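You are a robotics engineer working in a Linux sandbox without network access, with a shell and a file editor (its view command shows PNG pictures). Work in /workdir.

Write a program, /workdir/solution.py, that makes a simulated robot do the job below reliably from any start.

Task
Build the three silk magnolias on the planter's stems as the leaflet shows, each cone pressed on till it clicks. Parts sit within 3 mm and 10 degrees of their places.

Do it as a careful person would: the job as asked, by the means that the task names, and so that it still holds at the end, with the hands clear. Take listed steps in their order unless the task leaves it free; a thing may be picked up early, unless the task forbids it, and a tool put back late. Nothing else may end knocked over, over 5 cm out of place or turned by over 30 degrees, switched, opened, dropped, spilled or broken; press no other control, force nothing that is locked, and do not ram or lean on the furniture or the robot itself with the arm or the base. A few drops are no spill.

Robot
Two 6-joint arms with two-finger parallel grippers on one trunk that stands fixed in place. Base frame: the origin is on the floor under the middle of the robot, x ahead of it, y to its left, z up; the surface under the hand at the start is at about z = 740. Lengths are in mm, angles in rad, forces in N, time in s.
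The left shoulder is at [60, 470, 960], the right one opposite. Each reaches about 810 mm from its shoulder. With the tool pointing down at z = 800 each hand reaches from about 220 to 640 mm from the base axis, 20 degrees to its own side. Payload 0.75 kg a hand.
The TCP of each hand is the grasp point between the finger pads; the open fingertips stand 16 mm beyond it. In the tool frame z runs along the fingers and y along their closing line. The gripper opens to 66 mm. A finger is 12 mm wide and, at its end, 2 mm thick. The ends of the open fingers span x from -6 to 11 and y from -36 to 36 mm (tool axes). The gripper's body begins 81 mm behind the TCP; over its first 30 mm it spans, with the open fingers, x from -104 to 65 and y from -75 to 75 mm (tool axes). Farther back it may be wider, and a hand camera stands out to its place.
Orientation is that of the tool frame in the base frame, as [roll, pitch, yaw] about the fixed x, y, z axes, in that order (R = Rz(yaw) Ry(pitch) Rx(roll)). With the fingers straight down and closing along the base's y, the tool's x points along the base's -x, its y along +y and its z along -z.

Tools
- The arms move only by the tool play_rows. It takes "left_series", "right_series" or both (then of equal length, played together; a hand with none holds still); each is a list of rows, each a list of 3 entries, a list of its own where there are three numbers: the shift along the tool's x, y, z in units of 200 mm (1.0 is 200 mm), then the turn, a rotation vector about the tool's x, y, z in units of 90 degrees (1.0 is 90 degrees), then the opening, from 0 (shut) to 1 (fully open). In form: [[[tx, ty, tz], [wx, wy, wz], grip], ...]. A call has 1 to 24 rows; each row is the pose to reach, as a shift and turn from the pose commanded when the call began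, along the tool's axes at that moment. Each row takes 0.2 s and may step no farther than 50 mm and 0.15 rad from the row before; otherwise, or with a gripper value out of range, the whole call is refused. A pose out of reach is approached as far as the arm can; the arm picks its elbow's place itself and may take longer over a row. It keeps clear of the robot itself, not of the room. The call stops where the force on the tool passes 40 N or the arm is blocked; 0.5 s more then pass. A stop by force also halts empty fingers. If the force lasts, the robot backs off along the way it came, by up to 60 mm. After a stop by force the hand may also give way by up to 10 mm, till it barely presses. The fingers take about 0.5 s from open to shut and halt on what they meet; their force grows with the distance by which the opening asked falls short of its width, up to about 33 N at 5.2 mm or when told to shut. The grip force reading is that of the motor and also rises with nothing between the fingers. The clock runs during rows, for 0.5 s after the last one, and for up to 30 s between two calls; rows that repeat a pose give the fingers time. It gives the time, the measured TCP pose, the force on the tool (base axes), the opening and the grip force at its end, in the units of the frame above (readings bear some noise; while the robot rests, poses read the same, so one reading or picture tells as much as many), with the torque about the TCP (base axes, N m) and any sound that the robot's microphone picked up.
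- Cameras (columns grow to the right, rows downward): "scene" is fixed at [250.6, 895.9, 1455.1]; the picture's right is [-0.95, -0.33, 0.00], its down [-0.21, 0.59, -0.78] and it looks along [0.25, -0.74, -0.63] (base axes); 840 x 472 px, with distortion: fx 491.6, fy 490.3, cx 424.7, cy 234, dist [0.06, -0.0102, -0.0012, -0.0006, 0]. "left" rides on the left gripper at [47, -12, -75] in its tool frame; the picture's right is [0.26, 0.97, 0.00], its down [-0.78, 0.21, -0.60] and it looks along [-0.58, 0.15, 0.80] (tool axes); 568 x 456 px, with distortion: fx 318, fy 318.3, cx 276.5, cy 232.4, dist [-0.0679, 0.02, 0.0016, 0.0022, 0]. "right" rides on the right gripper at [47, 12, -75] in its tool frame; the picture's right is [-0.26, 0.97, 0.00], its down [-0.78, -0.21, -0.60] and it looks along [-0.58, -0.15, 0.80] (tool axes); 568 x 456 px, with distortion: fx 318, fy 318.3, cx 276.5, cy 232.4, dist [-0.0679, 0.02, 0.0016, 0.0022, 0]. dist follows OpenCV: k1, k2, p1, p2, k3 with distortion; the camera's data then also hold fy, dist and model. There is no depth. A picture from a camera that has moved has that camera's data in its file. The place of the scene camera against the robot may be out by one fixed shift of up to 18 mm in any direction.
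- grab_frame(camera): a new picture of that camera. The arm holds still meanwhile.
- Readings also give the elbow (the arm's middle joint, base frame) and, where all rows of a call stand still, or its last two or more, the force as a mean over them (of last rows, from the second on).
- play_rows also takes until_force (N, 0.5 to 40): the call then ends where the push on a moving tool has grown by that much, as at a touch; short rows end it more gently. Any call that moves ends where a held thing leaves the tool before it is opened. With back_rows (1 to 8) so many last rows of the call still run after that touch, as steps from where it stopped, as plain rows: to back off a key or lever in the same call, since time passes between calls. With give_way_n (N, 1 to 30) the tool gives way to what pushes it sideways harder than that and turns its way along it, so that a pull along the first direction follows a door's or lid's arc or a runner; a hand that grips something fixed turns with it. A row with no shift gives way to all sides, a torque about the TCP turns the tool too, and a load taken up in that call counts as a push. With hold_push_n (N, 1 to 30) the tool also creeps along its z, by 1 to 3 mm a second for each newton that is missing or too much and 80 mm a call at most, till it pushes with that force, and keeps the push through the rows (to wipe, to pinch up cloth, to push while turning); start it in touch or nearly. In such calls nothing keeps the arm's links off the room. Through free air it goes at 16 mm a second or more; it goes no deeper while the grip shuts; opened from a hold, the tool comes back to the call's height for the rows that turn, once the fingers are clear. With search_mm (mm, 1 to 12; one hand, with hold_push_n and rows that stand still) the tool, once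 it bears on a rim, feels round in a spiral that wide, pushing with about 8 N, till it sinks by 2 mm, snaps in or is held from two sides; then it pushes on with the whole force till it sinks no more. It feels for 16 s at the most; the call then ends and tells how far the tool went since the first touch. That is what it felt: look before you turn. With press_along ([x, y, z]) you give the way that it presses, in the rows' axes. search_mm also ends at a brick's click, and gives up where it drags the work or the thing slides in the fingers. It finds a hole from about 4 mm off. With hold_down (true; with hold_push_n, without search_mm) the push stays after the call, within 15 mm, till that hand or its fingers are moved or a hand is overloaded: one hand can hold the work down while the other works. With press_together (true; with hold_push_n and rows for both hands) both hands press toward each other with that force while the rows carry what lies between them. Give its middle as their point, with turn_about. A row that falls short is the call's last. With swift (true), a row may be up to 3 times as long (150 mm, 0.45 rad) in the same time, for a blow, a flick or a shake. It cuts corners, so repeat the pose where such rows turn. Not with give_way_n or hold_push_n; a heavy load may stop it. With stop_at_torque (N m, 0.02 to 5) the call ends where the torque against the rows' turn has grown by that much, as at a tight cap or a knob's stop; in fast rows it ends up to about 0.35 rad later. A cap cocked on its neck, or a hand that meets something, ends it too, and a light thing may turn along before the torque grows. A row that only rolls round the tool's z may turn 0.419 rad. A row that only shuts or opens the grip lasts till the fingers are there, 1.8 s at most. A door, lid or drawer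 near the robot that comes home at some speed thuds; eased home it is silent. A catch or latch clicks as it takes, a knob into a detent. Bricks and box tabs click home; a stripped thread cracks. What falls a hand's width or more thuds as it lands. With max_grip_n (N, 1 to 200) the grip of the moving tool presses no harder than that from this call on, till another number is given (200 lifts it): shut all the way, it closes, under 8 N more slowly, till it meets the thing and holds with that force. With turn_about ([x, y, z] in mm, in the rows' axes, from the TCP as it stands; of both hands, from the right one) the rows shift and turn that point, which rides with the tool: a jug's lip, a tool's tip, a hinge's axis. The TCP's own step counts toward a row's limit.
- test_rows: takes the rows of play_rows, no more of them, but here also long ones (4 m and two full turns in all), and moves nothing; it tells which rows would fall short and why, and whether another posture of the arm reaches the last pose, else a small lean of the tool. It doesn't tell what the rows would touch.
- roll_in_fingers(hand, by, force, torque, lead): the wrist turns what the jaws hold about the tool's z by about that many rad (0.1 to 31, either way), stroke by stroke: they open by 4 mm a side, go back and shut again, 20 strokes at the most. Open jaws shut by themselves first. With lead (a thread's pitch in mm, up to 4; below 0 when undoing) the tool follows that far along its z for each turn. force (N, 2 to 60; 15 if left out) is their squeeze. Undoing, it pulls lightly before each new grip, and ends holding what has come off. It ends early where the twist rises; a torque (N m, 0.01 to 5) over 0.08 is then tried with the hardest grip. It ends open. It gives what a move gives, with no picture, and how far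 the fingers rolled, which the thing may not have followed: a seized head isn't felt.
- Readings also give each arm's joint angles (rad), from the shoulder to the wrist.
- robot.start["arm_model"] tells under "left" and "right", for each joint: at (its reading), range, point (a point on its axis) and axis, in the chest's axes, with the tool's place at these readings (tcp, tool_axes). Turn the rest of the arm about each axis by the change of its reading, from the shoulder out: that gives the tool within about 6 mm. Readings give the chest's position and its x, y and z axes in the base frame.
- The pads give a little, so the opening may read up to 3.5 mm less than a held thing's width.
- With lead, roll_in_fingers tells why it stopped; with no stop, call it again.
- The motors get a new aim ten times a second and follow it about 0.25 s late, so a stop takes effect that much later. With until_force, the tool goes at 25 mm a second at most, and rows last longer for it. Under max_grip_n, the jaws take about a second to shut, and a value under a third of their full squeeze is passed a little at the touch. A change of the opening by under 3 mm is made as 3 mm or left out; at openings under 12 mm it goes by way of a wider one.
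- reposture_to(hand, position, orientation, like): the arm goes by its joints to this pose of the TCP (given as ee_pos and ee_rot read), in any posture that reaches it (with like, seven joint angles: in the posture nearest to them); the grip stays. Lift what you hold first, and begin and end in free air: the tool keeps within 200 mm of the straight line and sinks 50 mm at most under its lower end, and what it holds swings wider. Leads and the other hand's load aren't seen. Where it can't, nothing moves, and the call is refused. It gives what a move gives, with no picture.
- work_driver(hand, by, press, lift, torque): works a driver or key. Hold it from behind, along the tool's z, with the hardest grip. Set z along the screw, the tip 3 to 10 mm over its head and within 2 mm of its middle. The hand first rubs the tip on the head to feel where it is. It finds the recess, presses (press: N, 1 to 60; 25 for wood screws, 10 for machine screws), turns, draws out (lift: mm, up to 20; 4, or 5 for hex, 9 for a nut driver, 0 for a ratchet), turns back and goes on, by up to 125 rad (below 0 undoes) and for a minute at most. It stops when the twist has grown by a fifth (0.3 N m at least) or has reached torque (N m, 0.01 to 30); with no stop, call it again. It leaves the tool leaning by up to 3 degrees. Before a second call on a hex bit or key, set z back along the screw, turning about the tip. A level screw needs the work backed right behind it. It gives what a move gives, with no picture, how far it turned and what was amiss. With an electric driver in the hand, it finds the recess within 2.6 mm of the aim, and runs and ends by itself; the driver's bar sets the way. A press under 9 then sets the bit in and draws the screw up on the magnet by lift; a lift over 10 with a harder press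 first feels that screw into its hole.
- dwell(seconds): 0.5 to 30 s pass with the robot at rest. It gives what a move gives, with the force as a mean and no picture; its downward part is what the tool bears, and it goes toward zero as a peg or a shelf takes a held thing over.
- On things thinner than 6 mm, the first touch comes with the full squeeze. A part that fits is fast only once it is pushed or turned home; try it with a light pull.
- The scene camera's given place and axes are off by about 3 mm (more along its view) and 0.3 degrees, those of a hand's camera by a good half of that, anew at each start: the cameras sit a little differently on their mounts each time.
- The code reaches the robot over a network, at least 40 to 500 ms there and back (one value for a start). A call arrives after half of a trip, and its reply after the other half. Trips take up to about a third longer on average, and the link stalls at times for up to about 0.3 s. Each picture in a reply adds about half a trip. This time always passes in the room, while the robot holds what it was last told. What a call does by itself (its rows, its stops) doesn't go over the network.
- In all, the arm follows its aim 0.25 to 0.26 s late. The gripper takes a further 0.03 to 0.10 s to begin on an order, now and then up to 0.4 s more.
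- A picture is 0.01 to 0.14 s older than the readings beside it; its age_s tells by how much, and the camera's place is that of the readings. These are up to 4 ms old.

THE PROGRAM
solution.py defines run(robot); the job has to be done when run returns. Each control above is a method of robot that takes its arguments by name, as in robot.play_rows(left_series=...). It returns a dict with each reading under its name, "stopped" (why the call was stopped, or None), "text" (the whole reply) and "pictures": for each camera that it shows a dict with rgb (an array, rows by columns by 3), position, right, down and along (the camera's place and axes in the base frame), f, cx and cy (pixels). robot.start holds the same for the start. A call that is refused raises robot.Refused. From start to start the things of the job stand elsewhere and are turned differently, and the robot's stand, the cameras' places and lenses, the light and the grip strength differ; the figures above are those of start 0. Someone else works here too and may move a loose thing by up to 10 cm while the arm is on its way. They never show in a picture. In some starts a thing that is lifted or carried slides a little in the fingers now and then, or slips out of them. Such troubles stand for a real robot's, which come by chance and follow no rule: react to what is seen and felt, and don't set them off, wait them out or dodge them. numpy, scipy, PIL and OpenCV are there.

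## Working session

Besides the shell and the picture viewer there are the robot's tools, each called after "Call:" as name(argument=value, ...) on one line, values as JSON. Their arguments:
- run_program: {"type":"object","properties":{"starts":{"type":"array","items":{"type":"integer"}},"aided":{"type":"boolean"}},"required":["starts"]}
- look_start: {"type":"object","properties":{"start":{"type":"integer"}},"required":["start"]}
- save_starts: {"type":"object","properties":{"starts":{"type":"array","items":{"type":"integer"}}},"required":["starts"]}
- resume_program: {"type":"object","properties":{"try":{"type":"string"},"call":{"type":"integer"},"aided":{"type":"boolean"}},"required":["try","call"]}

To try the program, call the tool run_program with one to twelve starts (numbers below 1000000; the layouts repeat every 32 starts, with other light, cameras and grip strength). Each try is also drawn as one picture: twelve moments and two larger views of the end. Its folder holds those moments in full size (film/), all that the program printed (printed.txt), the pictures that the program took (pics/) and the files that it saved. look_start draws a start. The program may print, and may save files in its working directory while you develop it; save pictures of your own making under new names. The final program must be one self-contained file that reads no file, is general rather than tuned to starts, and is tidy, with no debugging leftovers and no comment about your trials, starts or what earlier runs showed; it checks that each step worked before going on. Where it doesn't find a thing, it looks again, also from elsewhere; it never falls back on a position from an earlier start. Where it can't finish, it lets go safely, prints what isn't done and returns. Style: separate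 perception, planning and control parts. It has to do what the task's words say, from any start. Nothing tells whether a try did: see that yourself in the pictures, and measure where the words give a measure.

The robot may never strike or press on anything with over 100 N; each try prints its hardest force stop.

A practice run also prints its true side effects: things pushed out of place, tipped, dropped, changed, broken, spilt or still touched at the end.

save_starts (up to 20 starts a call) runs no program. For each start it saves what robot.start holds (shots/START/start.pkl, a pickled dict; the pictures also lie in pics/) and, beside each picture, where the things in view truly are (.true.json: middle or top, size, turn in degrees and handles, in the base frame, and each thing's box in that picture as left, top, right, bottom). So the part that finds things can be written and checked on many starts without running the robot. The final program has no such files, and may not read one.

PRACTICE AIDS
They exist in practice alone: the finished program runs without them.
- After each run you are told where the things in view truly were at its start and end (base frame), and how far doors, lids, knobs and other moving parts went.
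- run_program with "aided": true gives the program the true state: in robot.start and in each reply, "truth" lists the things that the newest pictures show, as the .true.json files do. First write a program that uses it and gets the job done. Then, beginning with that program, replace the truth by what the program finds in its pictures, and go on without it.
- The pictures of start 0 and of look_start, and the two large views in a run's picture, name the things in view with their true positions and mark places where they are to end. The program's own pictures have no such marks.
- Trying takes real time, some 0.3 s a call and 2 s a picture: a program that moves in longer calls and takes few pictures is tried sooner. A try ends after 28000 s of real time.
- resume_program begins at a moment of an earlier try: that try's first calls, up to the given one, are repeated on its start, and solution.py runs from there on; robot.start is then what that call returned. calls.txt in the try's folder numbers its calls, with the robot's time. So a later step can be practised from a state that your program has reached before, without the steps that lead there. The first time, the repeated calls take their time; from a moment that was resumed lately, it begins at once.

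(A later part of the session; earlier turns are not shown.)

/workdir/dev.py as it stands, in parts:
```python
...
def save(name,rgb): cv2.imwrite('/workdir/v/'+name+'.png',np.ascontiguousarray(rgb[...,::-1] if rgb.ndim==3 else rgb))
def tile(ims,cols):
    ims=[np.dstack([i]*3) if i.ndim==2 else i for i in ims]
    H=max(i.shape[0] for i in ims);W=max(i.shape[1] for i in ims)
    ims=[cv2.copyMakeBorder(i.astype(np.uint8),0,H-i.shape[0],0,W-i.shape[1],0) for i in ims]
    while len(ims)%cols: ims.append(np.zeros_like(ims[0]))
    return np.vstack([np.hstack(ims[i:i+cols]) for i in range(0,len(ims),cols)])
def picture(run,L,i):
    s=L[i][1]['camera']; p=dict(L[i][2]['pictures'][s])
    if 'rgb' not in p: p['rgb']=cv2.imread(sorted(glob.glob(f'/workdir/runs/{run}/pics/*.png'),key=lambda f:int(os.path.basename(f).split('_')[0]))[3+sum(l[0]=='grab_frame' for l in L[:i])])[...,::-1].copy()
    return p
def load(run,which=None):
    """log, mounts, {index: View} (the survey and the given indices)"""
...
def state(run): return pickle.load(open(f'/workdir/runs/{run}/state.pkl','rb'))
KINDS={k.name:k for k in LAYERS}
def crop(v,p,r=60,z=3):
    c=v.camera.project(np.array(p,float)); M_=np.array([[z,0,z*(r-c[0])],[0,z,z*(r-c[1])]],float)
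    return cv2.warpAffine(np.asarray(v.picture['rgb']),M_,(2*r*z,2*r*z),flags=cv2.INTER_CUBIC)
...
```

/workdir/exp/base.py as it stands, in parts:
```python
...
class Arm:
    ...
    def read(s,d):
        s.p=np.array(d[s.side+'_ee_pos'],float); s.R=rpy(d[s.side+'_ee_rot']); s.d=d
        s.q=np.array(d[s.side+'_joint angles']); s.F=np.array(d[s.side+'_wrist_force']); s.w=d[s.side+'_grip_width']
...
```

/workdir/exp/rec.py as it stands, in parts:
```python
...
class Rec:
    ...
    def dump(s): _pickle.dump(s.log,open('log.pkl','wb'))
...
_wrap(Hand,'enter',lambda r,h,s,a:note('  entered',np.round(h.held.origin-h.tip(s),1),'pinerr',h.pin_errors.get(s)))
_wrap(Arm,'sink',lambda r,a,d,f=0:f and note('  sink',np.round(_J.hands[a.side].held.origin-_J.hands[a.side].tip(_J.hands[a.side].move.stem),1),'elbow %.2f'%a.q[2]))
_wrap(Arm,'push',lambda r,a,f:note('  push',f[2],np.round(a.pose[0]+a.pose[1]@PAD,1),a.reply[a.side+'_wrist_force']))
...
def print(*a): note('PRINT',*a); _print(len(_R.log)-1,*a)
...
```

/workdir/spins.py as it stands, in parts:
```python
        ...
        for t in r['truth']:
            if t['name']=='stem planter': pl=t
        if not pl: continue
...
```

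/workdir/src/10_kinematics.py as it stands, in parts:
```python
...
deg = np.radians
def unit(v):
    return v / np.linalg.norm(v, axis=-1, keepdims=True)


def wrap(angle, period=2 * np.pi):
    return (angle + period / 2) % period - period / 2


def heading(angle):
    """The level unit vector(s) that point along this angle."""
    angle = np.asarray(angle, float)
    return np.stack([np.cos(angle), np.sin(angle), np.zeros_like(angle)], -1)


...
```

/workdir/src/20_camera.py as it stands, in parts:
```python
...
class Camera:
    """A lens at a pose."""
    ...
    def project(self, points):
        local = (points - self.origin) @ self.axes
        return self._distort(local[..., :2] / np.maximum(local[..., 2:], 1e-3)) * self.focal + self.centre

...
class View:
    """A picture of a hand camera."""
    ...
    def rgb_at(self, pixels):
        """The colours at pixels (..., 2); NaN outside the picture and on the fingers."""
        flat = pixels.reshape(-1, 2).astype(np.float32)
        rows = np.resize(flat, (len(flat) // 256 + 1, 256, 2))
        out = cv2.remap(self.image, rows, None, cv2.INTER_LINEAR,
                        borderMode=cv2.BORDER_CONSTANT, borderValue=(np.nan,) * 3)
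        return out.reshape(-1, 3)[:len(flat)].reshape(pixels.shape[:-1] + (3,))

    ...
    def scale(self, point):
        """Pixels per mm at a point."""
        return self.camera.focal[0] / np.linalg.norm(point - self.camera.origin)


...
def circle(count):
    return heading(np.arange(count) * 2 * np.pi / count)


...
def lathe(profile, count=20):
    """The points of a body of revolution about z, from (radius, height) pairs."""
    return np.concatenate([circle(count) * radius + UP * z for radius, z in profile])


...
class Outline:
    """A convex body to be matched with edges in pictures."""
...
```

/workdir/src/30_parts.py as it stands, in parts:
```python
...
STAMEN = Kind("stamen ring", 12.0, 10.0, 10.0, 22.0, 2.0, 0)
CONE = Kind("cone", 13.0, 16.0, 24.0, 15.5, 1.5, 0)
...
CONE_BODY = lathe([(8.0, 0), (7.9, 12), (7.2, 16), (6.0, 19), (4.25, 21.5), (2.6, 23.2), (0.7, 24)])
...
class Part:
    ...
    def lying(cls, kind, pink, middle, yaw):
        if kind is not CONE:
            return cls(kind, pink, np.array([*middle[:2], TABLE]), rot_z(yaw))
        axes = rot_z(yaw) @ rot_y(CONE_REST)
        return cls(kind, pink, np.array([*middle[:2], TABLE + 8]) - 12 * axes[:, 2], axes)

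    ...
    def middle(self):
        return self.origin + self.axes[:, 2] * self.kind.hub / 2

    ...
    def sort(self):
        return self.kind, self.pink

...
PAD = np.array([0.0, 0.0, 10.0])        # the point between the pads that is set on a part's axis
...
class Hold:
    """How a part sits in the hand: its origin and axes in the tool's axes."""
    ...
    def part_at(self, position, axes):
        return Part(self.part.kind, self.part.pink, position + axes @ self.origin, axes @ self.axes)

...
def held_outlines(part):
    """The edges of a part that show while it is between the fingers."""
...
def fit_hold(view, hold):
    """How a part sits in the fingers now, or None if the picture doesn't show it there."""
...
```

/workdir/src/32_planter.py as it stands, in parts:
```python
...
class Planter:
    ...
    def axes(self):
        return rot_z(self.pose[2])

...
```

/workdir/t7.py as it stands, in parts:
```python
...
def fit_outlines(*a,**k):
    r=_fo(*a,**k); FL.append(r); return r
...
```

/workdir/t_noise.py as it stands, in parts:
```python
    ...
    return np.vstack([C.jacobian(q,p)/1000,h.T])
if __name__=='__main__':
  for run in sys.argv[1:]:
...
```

```bash
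cd /workdir && awk '$1>=166 && $1<=212' runs/017_start11/notes.txt | cut -c1-170; awk '$1>=100 && $1<=184' runs/017_start1/notes.txt | grep -v refind | cut -c1-150 | tail -22
```

```text
167 398   grip 12.2 [ 611.7 -368.5  751.3]
169 400   hold (array([ 4.1, -0. , -0.8]), '0.8') w 12.2 TRUE d[ 8.  5. -1.] yaw-2 tilt3
171 404   hold (array([-0.2,  0.1, -1.6]), '-8.9') w 12.2 TRUE d[ 6.  4. -2.] yaw0 tilt2
178 412   pin [-0.2  0. ]
179 413   sink [0.7 0.4 2.2] elbow 1.37
180 415   sink [1.7 0.9 2.1] elbow 1.36
182 416   hold (array([-0.3, -0.1,  0.8]), '0.3') w 12.2 TRUE d[ 6.  5. -1.] yaw1 tilt9
185 419   pin [ 0.  -0.4]
186 420   sink [ 0.5 -0.1  0.5] elbow 1.35
187 422   sink [ 2.5 -0.8 -0.3] elbow 1.35
189 423   hold (array([-0.1, -0. ,  0.2]), '0.5') w 12.2 TRUE d[ 6.  5. -1.] yaw1 tilt8
193 427   pin [ 0.2 -0.2]
197 431   sink [ 1.1 -1.  -1.2] elbow 1.34
198 433   sink [  0.1  -1.3 -16.1] elbow 1.34
198 433   entered [  0.1  -1.3 -16.1] pinerr [-0.01  0.35  0.  ]
201 438   lower [ 1.1 -0.3  1.1]
203 439   turn 0 [] TRUE d[ 5.  4. -1.] yaw1 tilt4
205 446 MOVE leaf pair [521. 234.] left [260.  25.] -> 1 0.6
207 451   refind (array([-0.6,  0.1]), '0') TRUE d[4. 3. 0.] yaw0 tilt0
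210 455   grip 12.5 [522.  233.6 752.7]
212 457   hold (array([ 0.3,  0.4, -0.7]), '-0.3') w 12.5 TRUE d[ 4.  3. -0.] yaw0 tilt0
129 228   pin [-0.6 -0.2]
130 230   sink [-0.5  0.5 -9. ] elbow 0.79
130 230   entered [-0.5  0.5 -9. ] pinerr [-0.86  0.05  0.  ]
131 232   lower [ 0.9 -0.4 -0.2]
133 234   turn 0 [] TRUE d[-1. -0.  5.] yaw0 tilt0
134 236 MOVE wide petal ring [512. 342.] left [260.  35.] -> -1 2.3
140 248   grip 12.7 [510.1 342.5 751. ]
142 250   hold (array([0.3, 0.5, 1.5]), '-1.0') w 12.7 TRUE d[-1. -4.  7.] yaw0 tilt1
146 263   hold (array([ 0.4, -0.1, -0.8]), '0.0') w 12.7 TRUE d[-0. -1.  6.] yaw-1 tilt0
152 270   pin [ 0.6 -0.2]
153 272   sink [-0.5  0.7 -8.1] elbow 0.71
153 272   entered [-0.5  0.7 -8.1] pinerr [-0.11 -0.49  0.  ]
154 274   lower [ 0.8 -0.9 -0.5]
156 276   turn 3 [] TRUE d[-1. -0.  6.] yaw1 tilt0
157 279 MOVE pink wide petal ring [337. 182.] left [155.  30.] -> 0 1.1
164 292   grip 12.0 [336.9 182.9 753.7]
166 294   hold (array([ 0.7,  0.4, -0.6]), '0.4') w 12.0 TRUE d[-1. -1.  5.] yaw0 tilt0
169 302   hold (array([-0.3,  0.1,  0.5]), '-0.5') w 12.0 TRUE d[-3. -1.  6.] yaw-0 tilt0
176 309   pin [ 0.8 -0. ]
179 313   sink [ 0.6 -0.6 -0.7] elbow 0.69
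180 315   sink [ 1.6 -1.1 -0.9] elbow 0.68
182 316   hold (array([ 0.4, -0.3, -2.7]), '-10.2') w 12.0 TRUE d[-3. -2.  4.] yaw-0 tilt1
```

```bash
cd /workdir && export OMP_NUM_THREADS=1; cat > mkholds.py <<'EOF'
exec(open('dev.py').read())
out=[]
for d in sorted(sum([glob.glob(f'runs/{g}') for g in sys.argv[2:]],[])):
    run=d[5:]; S,H=state(run); L,M,V=load(run,set(H))
    moves=[int(l.split()[0]) for l in open(d+'/notes.txt') if ' MOVE ' in l]
    for i,(k,pk,o,a) in H.items():
        v=V[i]; h=Hold(Part(KINDS[k],pk,None,None),o,a); p=h.part_at(*v.hand)
        T=[t for t in v.truth or [] if k in t['name']]
        t=min(T,key=lambda t:np.linalg.norm(t['centre']-p.middle)) if T else None
        c=np.round(v.camera.project(p.middle)).astype(int); r=90
        im=np.pad(v.image,((r,r),(r,r),(0,0)),constant_values=np.nan)[c[1]:c[1]+2*r,c[0]:c[0]+2*r].astype(np.float16)
        m=max(j for j in moves if j<=i)
        out.append(dict(run=run,i=i,n=sum(m<=j<=i for j in H),kind=k,pink=pk,o=o,a=a,hand=v.hand,im=im,off=c-r,pic={q:w for q,w in v.picture.items() if q!='rgb'},cam=(v.camera.origin,v.camera.axes),place=v.mount.place,cast=v.mount.cast,t=t,width=v.last[v.mount.side+'_grip_width']))
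pickle.dump(out,open(sys.argv[1],'wb')); print(len(out))
EOF
sed -n '/^class Camera/,/^class Mount/p' src/20_camera.py | head -40; python3 mkholds.py holds.pkl '016*' '017*' '018*'
```

```text
class Camera:
    """A lens at a pose."""

    def __init__(self, picture, origin=None, axes=None):
        self.origin = np.array(picture["position"], float) if origin is None else origin
        self.axes = picture_axes(picture) if axes is None else axes
        self.focal = np.array([picture["f"], picture.get("fy", picture["f"])])
        self.centre = np.array([picture["cx"], picture["cy"]])
        self.distortion = np.array(picture.get("dist", np.zeros(5)), float)

    def _distort(self, xy):
        k1, k2, p1, p2, k3 = self.distortion
        x, y = xy[..., 0], xy[..., 1]
        r2 = np.minimum(x * x + y * y, 3.0)
        gain = 1 + r2 * (k1 + r2 * (k2 + r2 * k3))
        return np.stack([x * gain + 2 * p1 * x * y + p2 * (r2 + 2 * x * x),
                         y * gain + p1 * (r2 + 2 * y * y) + 2 * p2 * x * y], -1)

    def project(self, points):
        local = (points - self.origin) @ self.axes
        return self._distort(local[..., :2] / np.maximum(local[..., 2:], 1e-3)) * self.focal + self.centre

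    def ray(self, pixels):
        seen = (np.asarray(pixels, float) - self.centre) / self.focal
        xy = seen.copy()
        for _ in range(8):
            xy += seen - self._distort(xy)
        return unit(np.concatenate([xy, np.ones_like(xy[..., :1])], -1) @ self.axes.T)

    def at_height(self, pixels, z):
        ray = self.ray(pixels)
        return self.origin + ray * ((z - self.origin[2]) / ray[..., 2])[..., None]


def good_sight(origin, points):
    """Whether points are near enough, and seen steeply enough, to make out parts there."""
    line = origin - points
    distance = np.linalg.norm(line, axis=-1)
    return (distance < 540) & (line[..., 2] > 0.65 * distance)

461
```

```bash
cd /workdir && export OMP_NUM_THREADS=1; cat > hd.py <<'EOF'
exec(open('dev.py').read())
import types
def holds(f='holds.pkl'):
    D=pickle.load(open(f,'rb'))
    for d in D:
        v=View.__new__(View); pic=dict(d['pic']); pic['cx']-=d['off'][0]; pic['cy']-=d['off'][1]
        v.image=d['im'].astype(np.float32); pic['rgb']=np.nan_to_num(v.image,nan=0).astype(np.uint8); v.picture=pic
        v.camera=Camera(pic,*d['cam']); v.hand=d['hand']; v.mount=types.SimpleNamespace(place=d['place'],cast=d['cast'])
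        d['v']=v; d['h']=Hold(Part(KINDS[d['kind']],d['pink'],None,None),d['o'],d['a'])
    return D
def draw(d,h,r=45,z=3):
    v=d['v']; p=h.part_at(*v.hand); c=v.camera.project(d['h'].part_at(*v.hand).middle); im=crop(v,d['h'].part_at(*v.hand).middle,r,z)
    im=np.clip(im*(110/max(np.percentile(im,70),20)),0,255).astype(np.uint8)
    for o in held_outlines(p):
        for q in v.camera.project(o.cloud[::2]): cv2.circle(im,tuple(((q-c+r)*z).astype(int)),1,(255,0,0),-1)
    cv2.putText(im,'%s %d'%(d['run'][1:].replace('start',''),d['i']),(2,12),0,.45,(255,255,255))
    return im
def tilt_of(d,h): 
    return np.degrees(np.arccos(h.part_at(*d['v'].hand).axes[2,2]))
EOF
cat > t.py <<'EOF'
exec(open('hd.py').read())
D=holds(); ims=[]; E={}
for d in D:
    if d['kind']=='cone' or not d['t']: continue
    h=fit_hold(d['v'],d['h'])
    if h is None: print('none',d['run'],d['i']); continue
    e=tilt_of(d,h)-d['t']['tilt']; E.setdefault(d['kind'],[]).append(e)
    if abs(e)>3.5: print(d['run'],d['i'],d['n'],d['kind'],'prior %.1f fit %.1f true %d'%(tilt_of(d,d['h']),tilt_of(d,h),d['t']['tilt']),h.origin-d['o']); ims.append(draw(d,h))
for k,e in E.items(): print(k,len(e),np.percentile(np.abs(e),[50,90,99]))
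save('a',tile(ims[:12],4))
EOF
python3 t.py
```

```text
016_start1 213 1 narrow petal ring prior 0.2 fit 10.1 true 1 [-0.47  0.22 -3.49]
016_start1 601 1 narrow petal ring prior 0.3 fit 8.3 true 4 [ 1.23  0.11 -1.04]
016_start9 237 2 narrow petal ring prior 0.2 fit 1.4 true 7 [-0.48 -0.12  0.23]
017_start11 182 3 leaf pair prior 0.5 fit 0.5 true 9 [-0.36 -0.06  0.78]
017_start11 189 4 leaf pair prior 0.4 fit 0.2 true 8 [0.   0.07 0.25]
017_start21 224 1 wide petal ring prior 0.1 fit 1.6 true 8 [-0.4   0.75 -0.36]
018_start13 84 1 stamen ring prior 1.5 fit 7.9 true 1 [-2.81  0.43 -2.08]
leaf pair 92 [0.39 1.43 7.87]
wide petal ring 85 [0.4  0.78 2.46]
narrow petal ring 120 [0.59 1.85 5.4 ]
stamen ring 74 [0.35 0.74 3.53]
```

View /workdir/v/a.png

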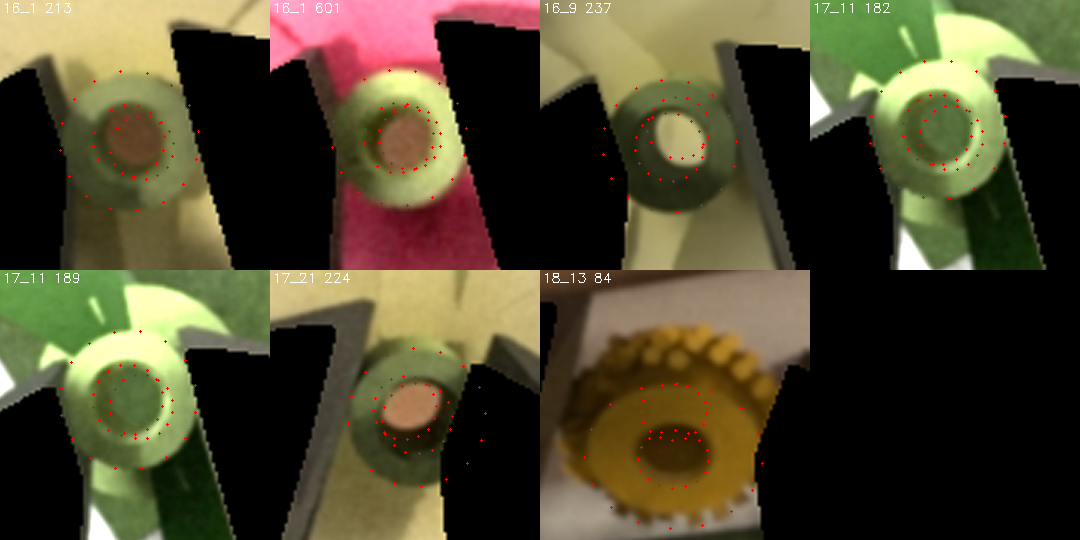

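```bash
cd /workdir && export OMP_NUM_THREADS=1; cat > t.py <<'EOF'
exec(open('hd.py').read())
D=holds()
def likeness(view, point):
    colour=np.nanmedian(view.rgb_at(view.camera.project(point+circle(8)*0.9)),axis=0)
    return lambda rgb: -np.linalg.norm(rgb-colour,axis=-1)
def outl(part,view,contrast,R,dz):
    def rim(radius, height): return part.origin + lathe([(radius, height)], 32) @ part.axes.T
    def through(height):
        def shown(view, points):
            eye, points = ((p - part.origin) @ part.axes for p in (view.camera.origin, points))
            crossing = eye + (points - eye) * (height - eye[2]) / (points[:, 2:] - eye[2])
            return np.hypot(crossing[:, 0], crossing[:, 1]) < R
        return shown
    top,bottom=part.kind.hub-dz,dz
    return [Outline(rim(9.05 if part.kind is STAMEN else 7.05, part.kind.hub)),Outline(rim(R, top), contrast, through(bottom)),Outline(rim(R, bottom), contrast, through(top))]
def fh(view,hold,R,dz,like,multi):
    away = unit((PAD - view.mount.place) * [1, 0, 1])
    ways = np.array([np.cross([0, 1, 0], away), [0, 1, 0], away])
    slid=lambda values:hold.slid(values[:3] @ ways, values[3])
    def fit(up,depth,pitch):
        g=[up,0,depth,pitch]; c=likeness(view,slid(np.array(g)).part_at(*view.hand).middle) if like else None
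        return fit_outlines([view], lambda values: outl(slid(values).part_at(*view.hand),view,c,R,dz), g, [1.5,.7,1.5,.05], (5,3,2,2), 2.0, 3.0)
    fits=[fit(0,0,p) for p in ((0,-.12,.12) if multi else (0,))]
    b=max(fits,key=lambda f:f.share*(1-0.3*abs(f.values[3])))
    return slid(b.values),b
if __name__=='__main__':
  DD=[d for d in D if d['kind']!='cone' and d['t'] and np.degrees(np.arccos(-d['hand'][1][2,2]))>10 and (d['hand'][1][2,0]>0)]
  print(len(DD))
  for R,dz,like,multi in ((3.6,.5,0,0),(3.6,.5,1,0),(3.6,.5,1,1),(3.45,.7,1,1),(3.75,.5,1,1)):
    E=[];Sh=[];bad=[]
    for d in DD:
        h,b=fh(d['v'],d['h'],R,dz,like,multi); e=tilt_of(d,h)-d['t']['tilt']; E.append(e); Sh.append(b.share)
        if abs(e)>3.2: bad.append('%s:%d#%d(%.0f,%.2f)'%(d['run'][2:].replace('_start','/'),d['i'],d['n'],e,b.share))
    print(R,dz,like,multi,np.percentile(np.abs(E),[50,90,97]),np.percentile(Sh,[3,10,50]),' '.join(bad))
EOF
python3 t.py
```

```text
353
3.6 0.5 0 0 [0.46 1.23 3.79] [0.54 0.69 0.84] 6/1:274#1(-5,0.63) 6/1:277#2(-4,0.64) 6/9:237#2(-6,0.76) 7/1:239#3(-13,0.59) 7/1:354#1(-7,0.31) 7/1:394#1(-9,0.42) 7/11:182#3(-9,0.83) 7/11:189#4(-7,0.79) 7/21:224#1(-7,0.70) 7/21:227#2(-6,0.57) 7/6:347#1(-6,0.23) 7/6:401#1(-4,0.54)
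3.6 0.5 1 0 [0.48 1.43 3.55] [0.48 0.67 0.81] 6/1:274#1(-5,0.56) 6/1:277#2(-3,0.60) 6/9:237#2(-6,0.76) 7/1:239#3(-14,0.42) 7/1:319#1(-3,0.69) 7/1:354#1(-7,0.33) 7/1:394#1(-8,0.41) 7/11:182#3(-9,0.76) 7/11:189#4(-7,0.76) 7/21:224#1(-7,0.69) 7/21:227#2(-5,0.71) 7/26:202#1(3,0.47) 7/6:347#1(-4,0.35) 7/6:401#1(-4,0.57)
3.6 0.5 1 1 [0.54 1.66 3.98] [0.55 0.7  0.83] 6/1:52#2(5,0.60) 6/25:358#2(4,0.43) 6/7:226#1(6,0.70) 6/9:90#2(7,0.64) 7/1:182#3(7,0.78) 7/1:239#3(-6,0.74) 7/1:319#1(-3,0.69) 7/11:169#1(5,0.27) 7/11:171#2(4,0.76) 7/11:182#3(-9,0.76) 7/11:189#4(-7,0.76) 7/2:263#2(4,0.77) 7/2:283#1(5,0.43) 7/26:202#1(3,0.47) 7/26:361#2(7,0.45) 7/6:401#1(-4,0.57)
3.45 0.7 1 1 [0.87 2.32 5.74] [0.55 0.68 0.8 ] 6/1:274#1(-4,0.76) 6/1:461#1(-3,0.81) 6/25:265#2(3,0.81) 6/25:358#2(4,0.49) 6/7:121#2(6,0.70) 6/9:90#2(6,0.68) 6/9:234#1(-3,0.75) 6/9:270#2(6,0.69) 7/1:182#3(4,0.77) 7/1:239#3(-3,0.74) 7/1:262#2(7,0.74) 7/1:322#2(4,0.82) 7/1:354#1(-6,0.36) 7/11:182#3(-9,0.83) 7/11:189#4(-7,0.80) 7/11:300#3(5,0.62) 7/11:316#4(7,0.43) 7/11:457#2(6,0.58) 7/2:263#2(5,0.71) 7/2:283#1(6,0.32) 7/2:579#2(4,0.90) 7/21:169#2(6,0.72) 7/21:227#2(-3,0.71) 7/26:118#2(6,0.71) 7/26:361#2(6,0.44) 7/6:196#2(6,0.68)
3.75 0.5 1 1 [0.67 1.84 4.31] [0.61 0.69 0.83] 6/1:52#2(6,0.70) 6/25:358#2(4,0.45) 6/9:90#2(7,0.72) 7/1:77#2(7,0.72) 7/1:239#3(-6,0.67) 7/1:319#1(-3,0.63) 7/1:339#1(-3,0.70) 7/11:182#3(-9,0.77) 7/11:189#4(-8,0.78) 7/11:399#9(5,0.63) 7/11:457#2(8,0.65) 7/2:283#1(4,0.39) 7/2:464#1(3,0.46) 7/26:202#1(4,0.47) 7/26:361#2(7,0.42)
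```

```bash
cd /workdir && export OMP_NUM_THREADS=1; cat > t2.py <<'EOF'
exec(open('t.py').read().split("if __name__")[0])
W=[('017_start11',169),('017_start11',171),('017_start6',347),('017_start1',354),('017_start2',283),('017_start26',202),('017_start26',361),('016_start25',358),('017_start1',226),('017_start1',239),('017_start1',182),('017_start21',227)]
ims=[]
for w in W:
    d=[d for d in D if (d['run'],d['i'])==w][0]; ims.append(draw(d,d['h']))
save('a',tile(ims,4))
EOF
python3 t2.py
```

```text
(no output)
```

View /workdir/v/a.png

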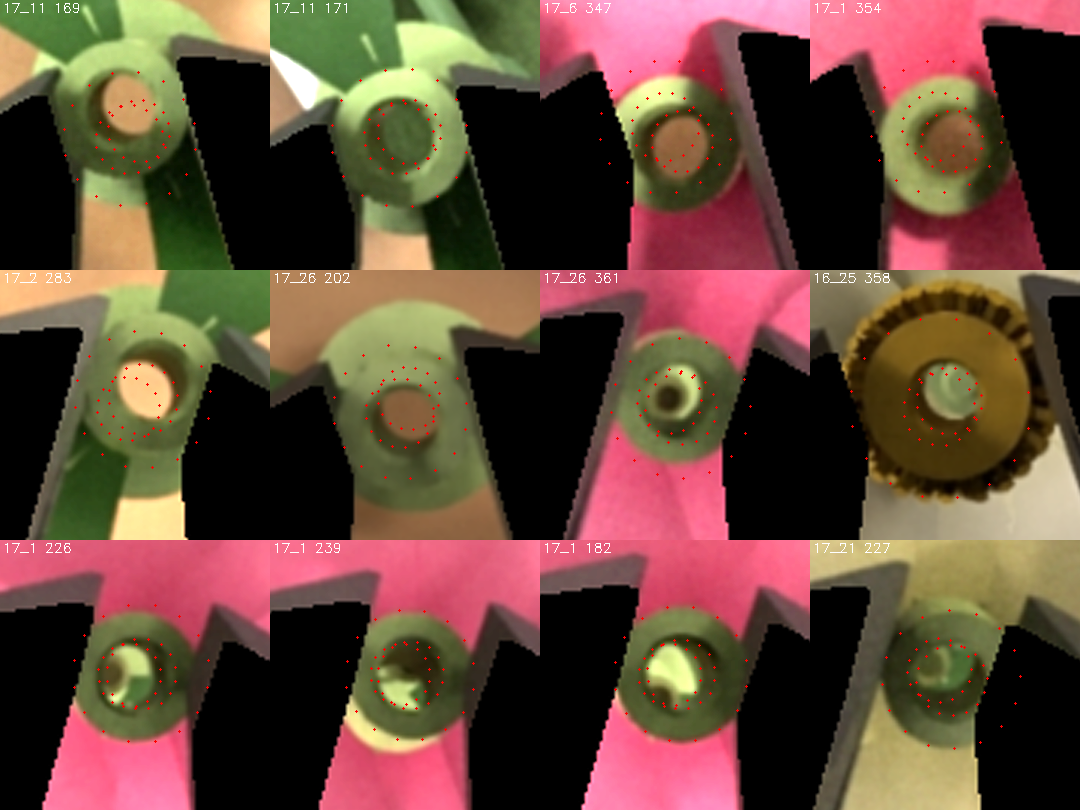

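```bash
cd /workdir && export OMP_NUM_THREADS=1; cat > t.py <<'EOF'
exec(open('dev.py').read())
ims=[]
for d in sorted(glob.glob('runs/01[67]*')):
    run=d[5:]; N=[l for l in open(d+'/notes.txt') if l[0].isdigit()]
    idx=[int(l.split()[0]) for l in N if ' pin None' in l]
    if not idx: continue
    L,M,V=load(run,idx); S,H=state(run)
    for i in idx:
        v=V[i]; j=max(q for q in H if q<i); k,pk,o,a=H[j]; p=Hold(Part(KINDS[k],pk,None,None),o,a).part_at(*v.hand)
        pl=[t for t in v.truth if t['name']=='stem planter'][0]; t=min([t for t in v.truth if k in t['name']],key=lambda t:np.linalg.norm(t['centre']-p.middle))
        ax=heading(deg(pl['yaw']))[:2]; s=round((np.array(t['centre'][:2])-pl['centre'][:2])@ax/124)
        print(run,i,k,'stem',s,'true off',np.array(t['centre'][:2])-pl['centre'][:2]-124*s*ax,'gap',t['centre'][2]-KINDS[k].height/2-910-45*(s==0),'tilt',t['tilt'],'handtilt %.0f'%np.degrees(np.arccos(-v.hand[1][2,2])),'elbow %.2f'%v.reading[2])
        im=crop(v,p.middle,30,4); im=np.clip(im*(110/max(np.percentile(im,70),20)),0,255).astype(np.uint8); cv2.putText(im,'%s %d'%(run[1:].replace('start',''),i),(2,12),0,.45,(255,255,255)); ims.append(im)
save('a',tile(ims[:20],5))
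EOF
python3 t.py
```

```text
017_start1 187 wide petal ring stem 0 true off [ 2. -1.] gap 0.5 tilt 11 handtilt 41 elbow 1.01
017_start11 248 leaf pair stem 0 true off [1. 4.] gap 6.0 tilt 2 handtilt 41 elbow 0.67
017_start11 290 leaf pair stem 0 true off [1. 4.] gap 6.0 tilt 2 handtilt 36 elbow 0.73
017_start11 307 leaf pair stem 0 true off [-1.  3.] gap 4.0 tilt 2 handtilt 37 elbow 0.75
017_start11 323 leaf pair stem 0 true off [1. 4.] gap 6.0 tilt 2 handtilt 37 elbow 0.71
017_start11 340 leaf pair stem 0 true off [0. 2.] gap 4.0 tilt 3 handtilt 38 elbow 0.78
017_start11 356 leaf pair stem 0 true off [1. 4.] gap 5.0 tilt 2 handtilt 37 elbow 0.72
017_start11 373 leaf pair stem 0 true off [0. 2.] gap 5.0 tilt 1 handtilt 37 elbow 0.72
017_start11 389 leaf pair stem 0 true off [0. 3.] gap 2.0 tilt 1 handtilt 36 elbow 0.71
017_start2 402 wide petal ring stem 0 true off [0. 2.] gap -4.5 tilt 1 handtilt 33 elbow 0.59
017_start26 153 leaf pair stem -1 true off [0.6  0.47] gap 3.0 tilt 1 handtilt 41 elbow 0.79
017_start26 284 wide petal ring stem -1 true off [-0.4  -2.53] gap 5.5 tilt 0 handtilt 40 elbow 0.86
017_start26 322 wide petal ring stem -1 true off [2.6  0.47] gap 6.5 tilt 1 handtilt 36 elbow 0.70
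017_start6 376 narrow petal ring stem 0 true off [0. 2.] gap 4.0 tilt 0 handtilt 39 elbow 0.61
017_start6 437 narrow petal ring stem 0 true off [-2.  1.] gap 2.0 tilt 1 handtilt 40 elbow 0.61
017_start6 445 narrow petal ring stem 0 true off [-2.  0.] gap 1.0 tilt 1 handtilt 41 elbow 0.65
017_start6 460 narrow petal ring stem 0 true off [-2.  0.] gap 1.0 tilt 1 handtilt 41 elbow 0.65
017_start6 475 narrow petal ring stem 0 true off [-2.  0.] gap 3.0 tilt 1 handtilt 42 elbow 0.68
```

View /workdir/v/a.png

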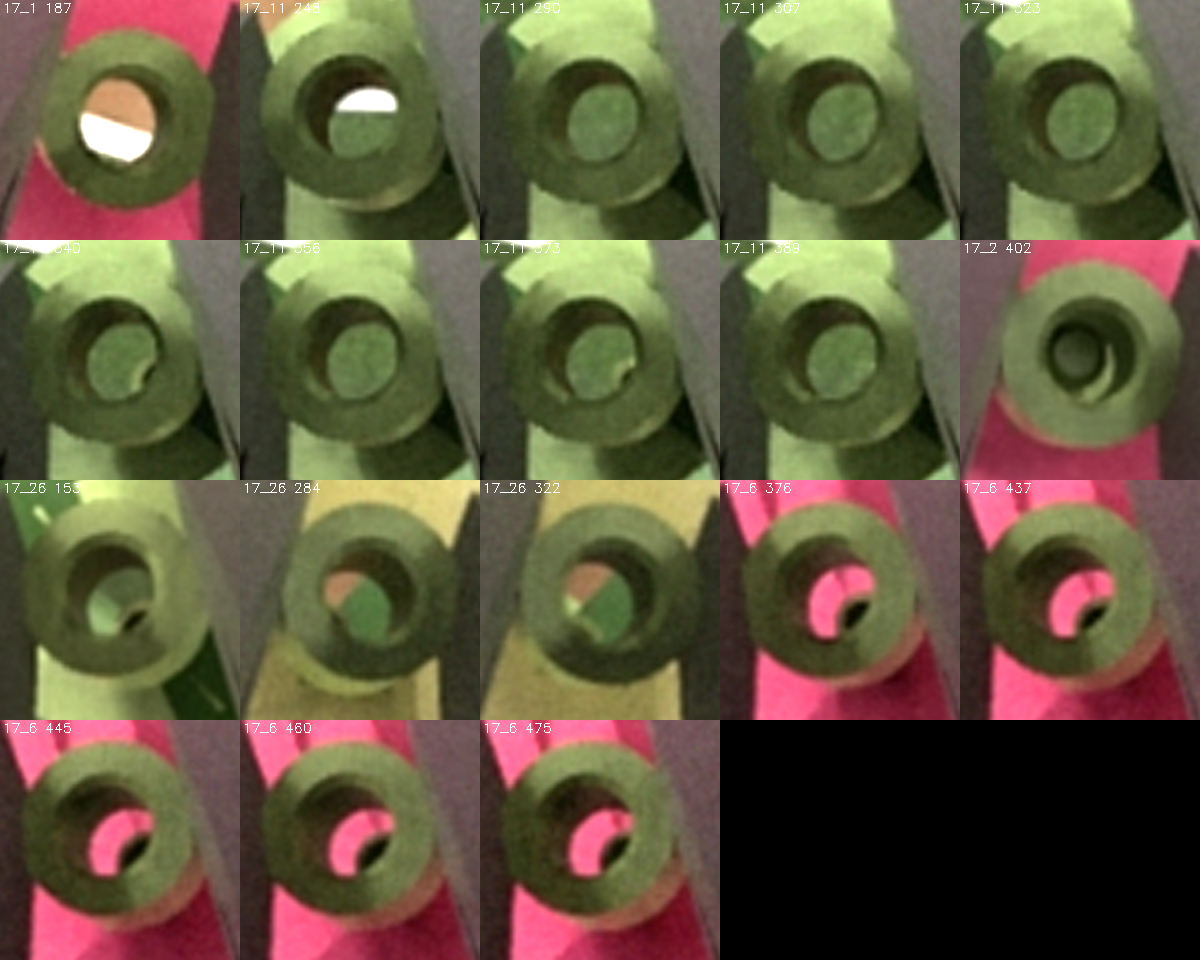

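```bash
cd /workdir && export OMP_NUM_THREADS=1; cat > t.py <<'EOF'
exec(open('hd.py').read())
ims=[]; C=[]
for d in sorted(glob.glob('runs/01[678]*')):
    run=d[5:]; N=[l for l in open(d+'/notes.txt') if l[0].isdigit()]
    idx=[]
    for l in N:
        if ' MOVE ' in l: mv=l
        if ' refind' in l and 'MOVE cone' in mv: idx.append((int(l.split()[0]),'None' in l,int(mv.split()[0]),np.array([float(x) for x in mv.split('[')[1].split(']')[0].split()])))
    if not idx: continue
    L,M,V=load(run,[i[0] for i in idx]); S,H=state(run)
    for i,none,m,xy in idx:
        v=V[i]; p=min([Part(KINDS[k],pk,o,a) for k,pk,o,a in S[m]['loose']],key=lambda p:np.linalg.norm(p.middle[:2]-xy))
        t=min([t for t in v.truth if 'cone' in t['name']] or [None],key=lambda t:t and np.linalg.norm(t['centre']-p.middle))
        c=np.round(v.camera.project(p.middle)).astype(int); r=90
        im=np.pad(v.image,((r,r),(r,r),(0,0)),constant_values=np.nan)[c[1]:c[1]+2*r,c[0]:c[0]+2*r].astype(np.float16)
        C.append(dict(run=run,i=i,kind='cone',pink=False,o=p.origin,a=p.axes,hand=v.hand,im=im,off=c-r,pic={q:w for q,w in v.picture.items() if q!='rgb'},cam=(v.camera.origin,v.camera.axes),place=v.mount.place,cast=v.mount.cast,t=t))
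        if none and t and np.linalg.norm(t['centre']-p.middle)<12:
            print(run,i,t['centre']-p.middle,t['tilt'])
            im=crop(v,p.middle,45,3); im=np.clip(im*(110/max(np.percentile(im,70),20)),0,255).astype(np.uint8); ims.append(im)
pickle.dump(C,open('cones.pkl','wb')); print(len(C))
for d in holds():
    if d['kind']=='cone' and fit_hold(d['v'],d['h']) is None: print('hold',d['run'],d['i'],d['n'],d['t'] and d['t']['centre']-d['h'].part_at(*d['hand']).middle); ims.append(draw(d,d['h']))
save('a',tile(ims,4))
EOF
python3 t.py
```

```text
017_start1 571 [-4.79 -3.53 -1.  ] 92
017_start13 145 [ 4.43 -2.32  0.  ] 92
017_start6 614 [ 3.71 -4.44 -1.  ] 92
69
hold 017_start1 588 1 [-2.78 -2.08  2.04]
hold 017_start26 72 1 [ 3.47 -1.51 -0.32]
```

View /workdir/v/a.png

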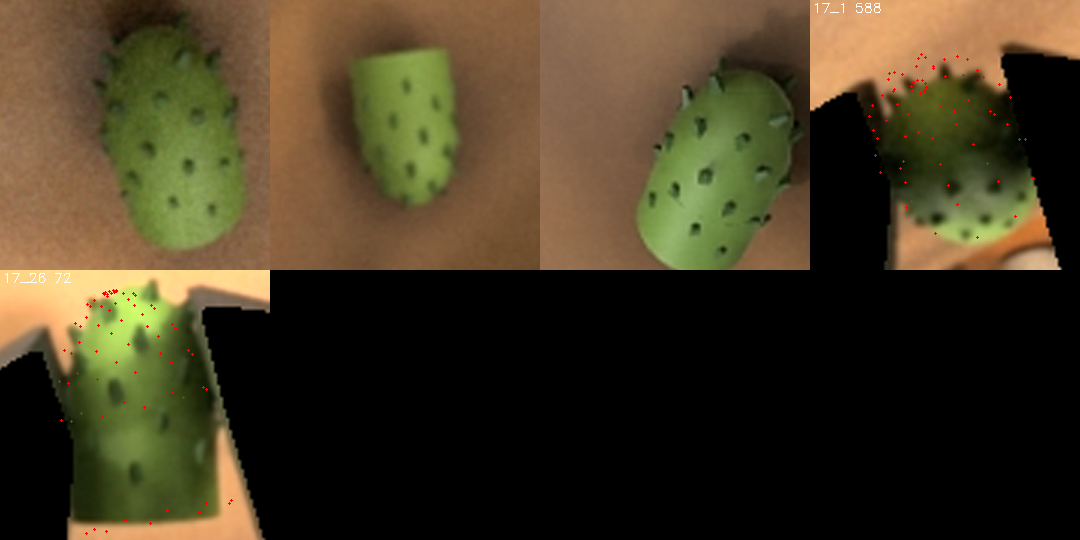

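```bash
cd /workdir && export OMP_NUM_THREADS=1; cat > t.py <<'EOF'
exec(open('hd.py').read())
C=holds('cones.pkl')
def fc(views,middle,body):
    def model(values):
        cone = Part.lying(CONE, False, values, values[2])
        return [Outline(cone.origin + body @ cone.axes.T, greenness)]
    reach = max(5, 3.5 * max(view.scale(middle) for view in views))
    fits = [fit_outlines(views, model, [*middle[:2], yaw], [3, 3, 0.6], (reach, reach, reach / 2, 3), 2.0, 3.0) for yaw in np.arange(4) * np.pi / 4]
    best = max(fits, key=lambda fit: fit.found)
    fits = [fit_outlines(views, model, best.values + [0, 0, flip], [3, 3, 0.6], (reach, reach / 2, 3, 2), 2.0, 3.0) for flip in (0.0, np.pi)]
    fits.sort(key=lambda fit: -fit.found); return fits
R=[]
for d in C:
    p=Part(CONE,False,d['o'],d['a'])
    if not d['t'] or np.linalg.norm(d['t']['centre']-p.middle)>12: print('gone',fc([d['v']],p.middle,CONE_BODY)[0].share); continue
    a,b=fc([d['v']],p.middle,CONE_BODY); e=np.degrees(wrap(a.values[2]-deg(d['t']['yaw']))); R.append((a.share,b.share,e))
    if a.share<.6 or abs(e)>3: print(d['run'],d['i'],'%.2f %.2f %.0f'%(a.share,b.share,e),a.values[:2]-p.middle[:2],d['t']['centre'][:2]-a.values[:2],'%.1f'%d['v'].scale(p.middle))
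print(np.percentile(np.abs(R),[5,25,50,75,95],axis=0).T)
EOF
python3 t.py
```

```text
016_start25 179 0.73 0.39 84 [ 0.35 -0.32] [3.56 0.78] 2.1
016_start25 394 0.77 0.36 82 [-0.74  0.47] [3.14 0.33] 2.5
016_start25 429 0.59 0.29 -86 [0.89 2.3 ] [2.11 1.61] 2.4
016_start25 467 0.51 0.21 -87 [0.77 2.15] [1.91 1.17] 2.4
016_start7 44 0.58 0.34 1 [ 0.3 -0.2] [ 5.05 -0.52] 2.1
016_start7 381 0.57 0.27 1 [0.04 0.68] [ 3.75 -1.25] 2.4
016_start7 398 0.55 0.36 2 [0.53 0.45] [ 4.29 -1.53] 2.4
016_start7 410 0.52 0.30 -85 [-0.17  3.2 ] [ 3.67 -1.77] 2.1
016_start7 430 0.61 0.27 -86 [-5.67 -0.01] [3.33 0.3 ] 2.3
016_start7 432 0.59 0.29 -89 [ 0.03 -0.27] [3.31 0.56] 2.4
016_start7 449 0.72 0.19 -85 [-0.74 -0.12] [ 6.31 -0.64] 2.4
016_start7 472 0.66 0.21 -86 [0.48 1.05] [ 4.68 -2.16] 2.4
016_start9 387 0.59 0.24 -2 [0.15 0.22] [-2.09  3.92] 2.4
016_start9 421 0.67 0.35 83 [-1.15  2.37] [-2.22  4.41] 2.3
016_start9 461 0.55 0.17 83 [ 0.78 -2.91] [-1.65  5.6 ] 2.4
017_start1 504 0.51 0.18 2 [-0.47  0.1 ] [-2.51 -1.32] 2.4
017_start1 571 0.18 0.10 -167 [1.9  0.54] [-6.68 -4.08] 2.5
017_start1 580 0.60 0.13 87 [-0.18 -0.66] [-1.89 -0.39] 2.4
017_start1 599 0.43 0.19 86 [ 0.55 -0.85] [-3.37 -1.2 ] 2.4
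017_start11 699 0.57 0.26 -2 [0.93 0.38] [6.65 1.48] 2.4
017_start11 721 0.53 0.22 0 [1.15 0.58] [6.55 2.71] 2.0
017_start11 738 0.23 0.10 159 [-0.84  3.7 ] [ 7.3  -4.46] 2.5
017_start13 145 0.41 0.25 2 [ 0.34 -1.39] [ 4.1  -0.93] 2.0
017_start13 153 0.40 0.29 -1 [ 1.   -0.75] [ 3.88 -1.31] 2.0
017_start13 497 0.54 0.31 -88 [-2.92 -0.57] [ 4.73 -1.73] 2.4
017_start13 502 0.55 0.32 -84 [-0.04  0.31] [ 4.76 -1.91] 2.4
017_start13 527 0.80 0.31 -85 [1.95 1.6 ] [ 2.92 -0.7 ] 2.1
017_start13 542 0.58 0.35 -79 [0.19 0.09] [3.61 0.6 ] 2.4
017_start2 177 0.52 0.48 -0 [0.98 0.2 ] [-1.95 -2.82] 2.5
017_start2 208 0.67 0.34 85 [0.63 0.02] [-0.9  -0.63] 2.3
017_start2 590 0.60 0.24 84 [ 2.59 -3.4 ] [ 0.15 -2.11] 2.5
017_start2 618 0.65 0.41 84 [-2.95 -0.38] [-1.98 -2.16] 2.4
017_start2 643 0.55 0.33 80 [0.55 0.83] [-3.41 -2.55] 2.1
017_start2 659 0.58 0.19 83 [ 0.98 -0.59] [-1.72 -0.29] 2.5
017_start21 373 0.66 0.22 -88 [1.46 3.04] [-1.53  1.03] 2.4
017_start21 416 0.62 0.24 86 [1.95 1.26] [-0.95  0.47] 2.3
017_start26 65 0.58 0.30 0 [-1.28 -0.24] [ 3.18 -0.73] 2.0
017_start26 578 0.64 0.40 83 [ 0.4  -1.03] [2.41 0.21] 2.4
017_start26 629 0.44 0.37 78 [-2.01  3.44] [ 2.37 -2.1 ] 2.1
017_start26 648 0.62 0.18 85 [-1.16  1.4 ] [ 2.47 -1.85] 2.4
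017_start6 150 0.67 0.35 86 [0.69 0.3 ] [-1.1   1.32] 2.2
017_start6 553 0.54 0.34 -1 [-0.81  1.21] [-0.73  1.44] 2.4
017_start6 576 0.65 0.23 86 [0.3  0.17] [-0.13  1.1 ] 2.4
017_start6 598 0.73 0.32 -86 [ 1.29 -0.28] [-0.46  1.33] 2.2
017_start6 614 0.45 0.01 90 [ 3.31 -5.32] [0.4  0.89] 2.4
017_start6 624 0.55 0.37 84 [ 0.89 -0.74] [-0.42  1.22] 2.4
017_start7 374 0.47 0.30 2 [0.24 0.96] [ 3.77 -0.75] 2.4
017_start7 399 0.47 0.28 -1 [-0.81  0.97] [ 4.76 -1.48] 2.3
017_start7 419 0.62 0.41 -84 [ 0.94 -3.13] [7.43 0.3 ] 2.4
017_start7 441 0.61 0.39 -86 [-0.25  0.81] [ 5.81 -0.94] 2.4
018_start13 65 0.55 0.26 -2 [-0.16  0.17] [ 3.33 -1.68] 2.4
[[ 0.42  0.55  0.61  0.66  0.73]
 [ 0.15  0.23  0.29  0.34  0.4 ]
 [ 0.34  0.91 79.42 85.4  88.48]]
```

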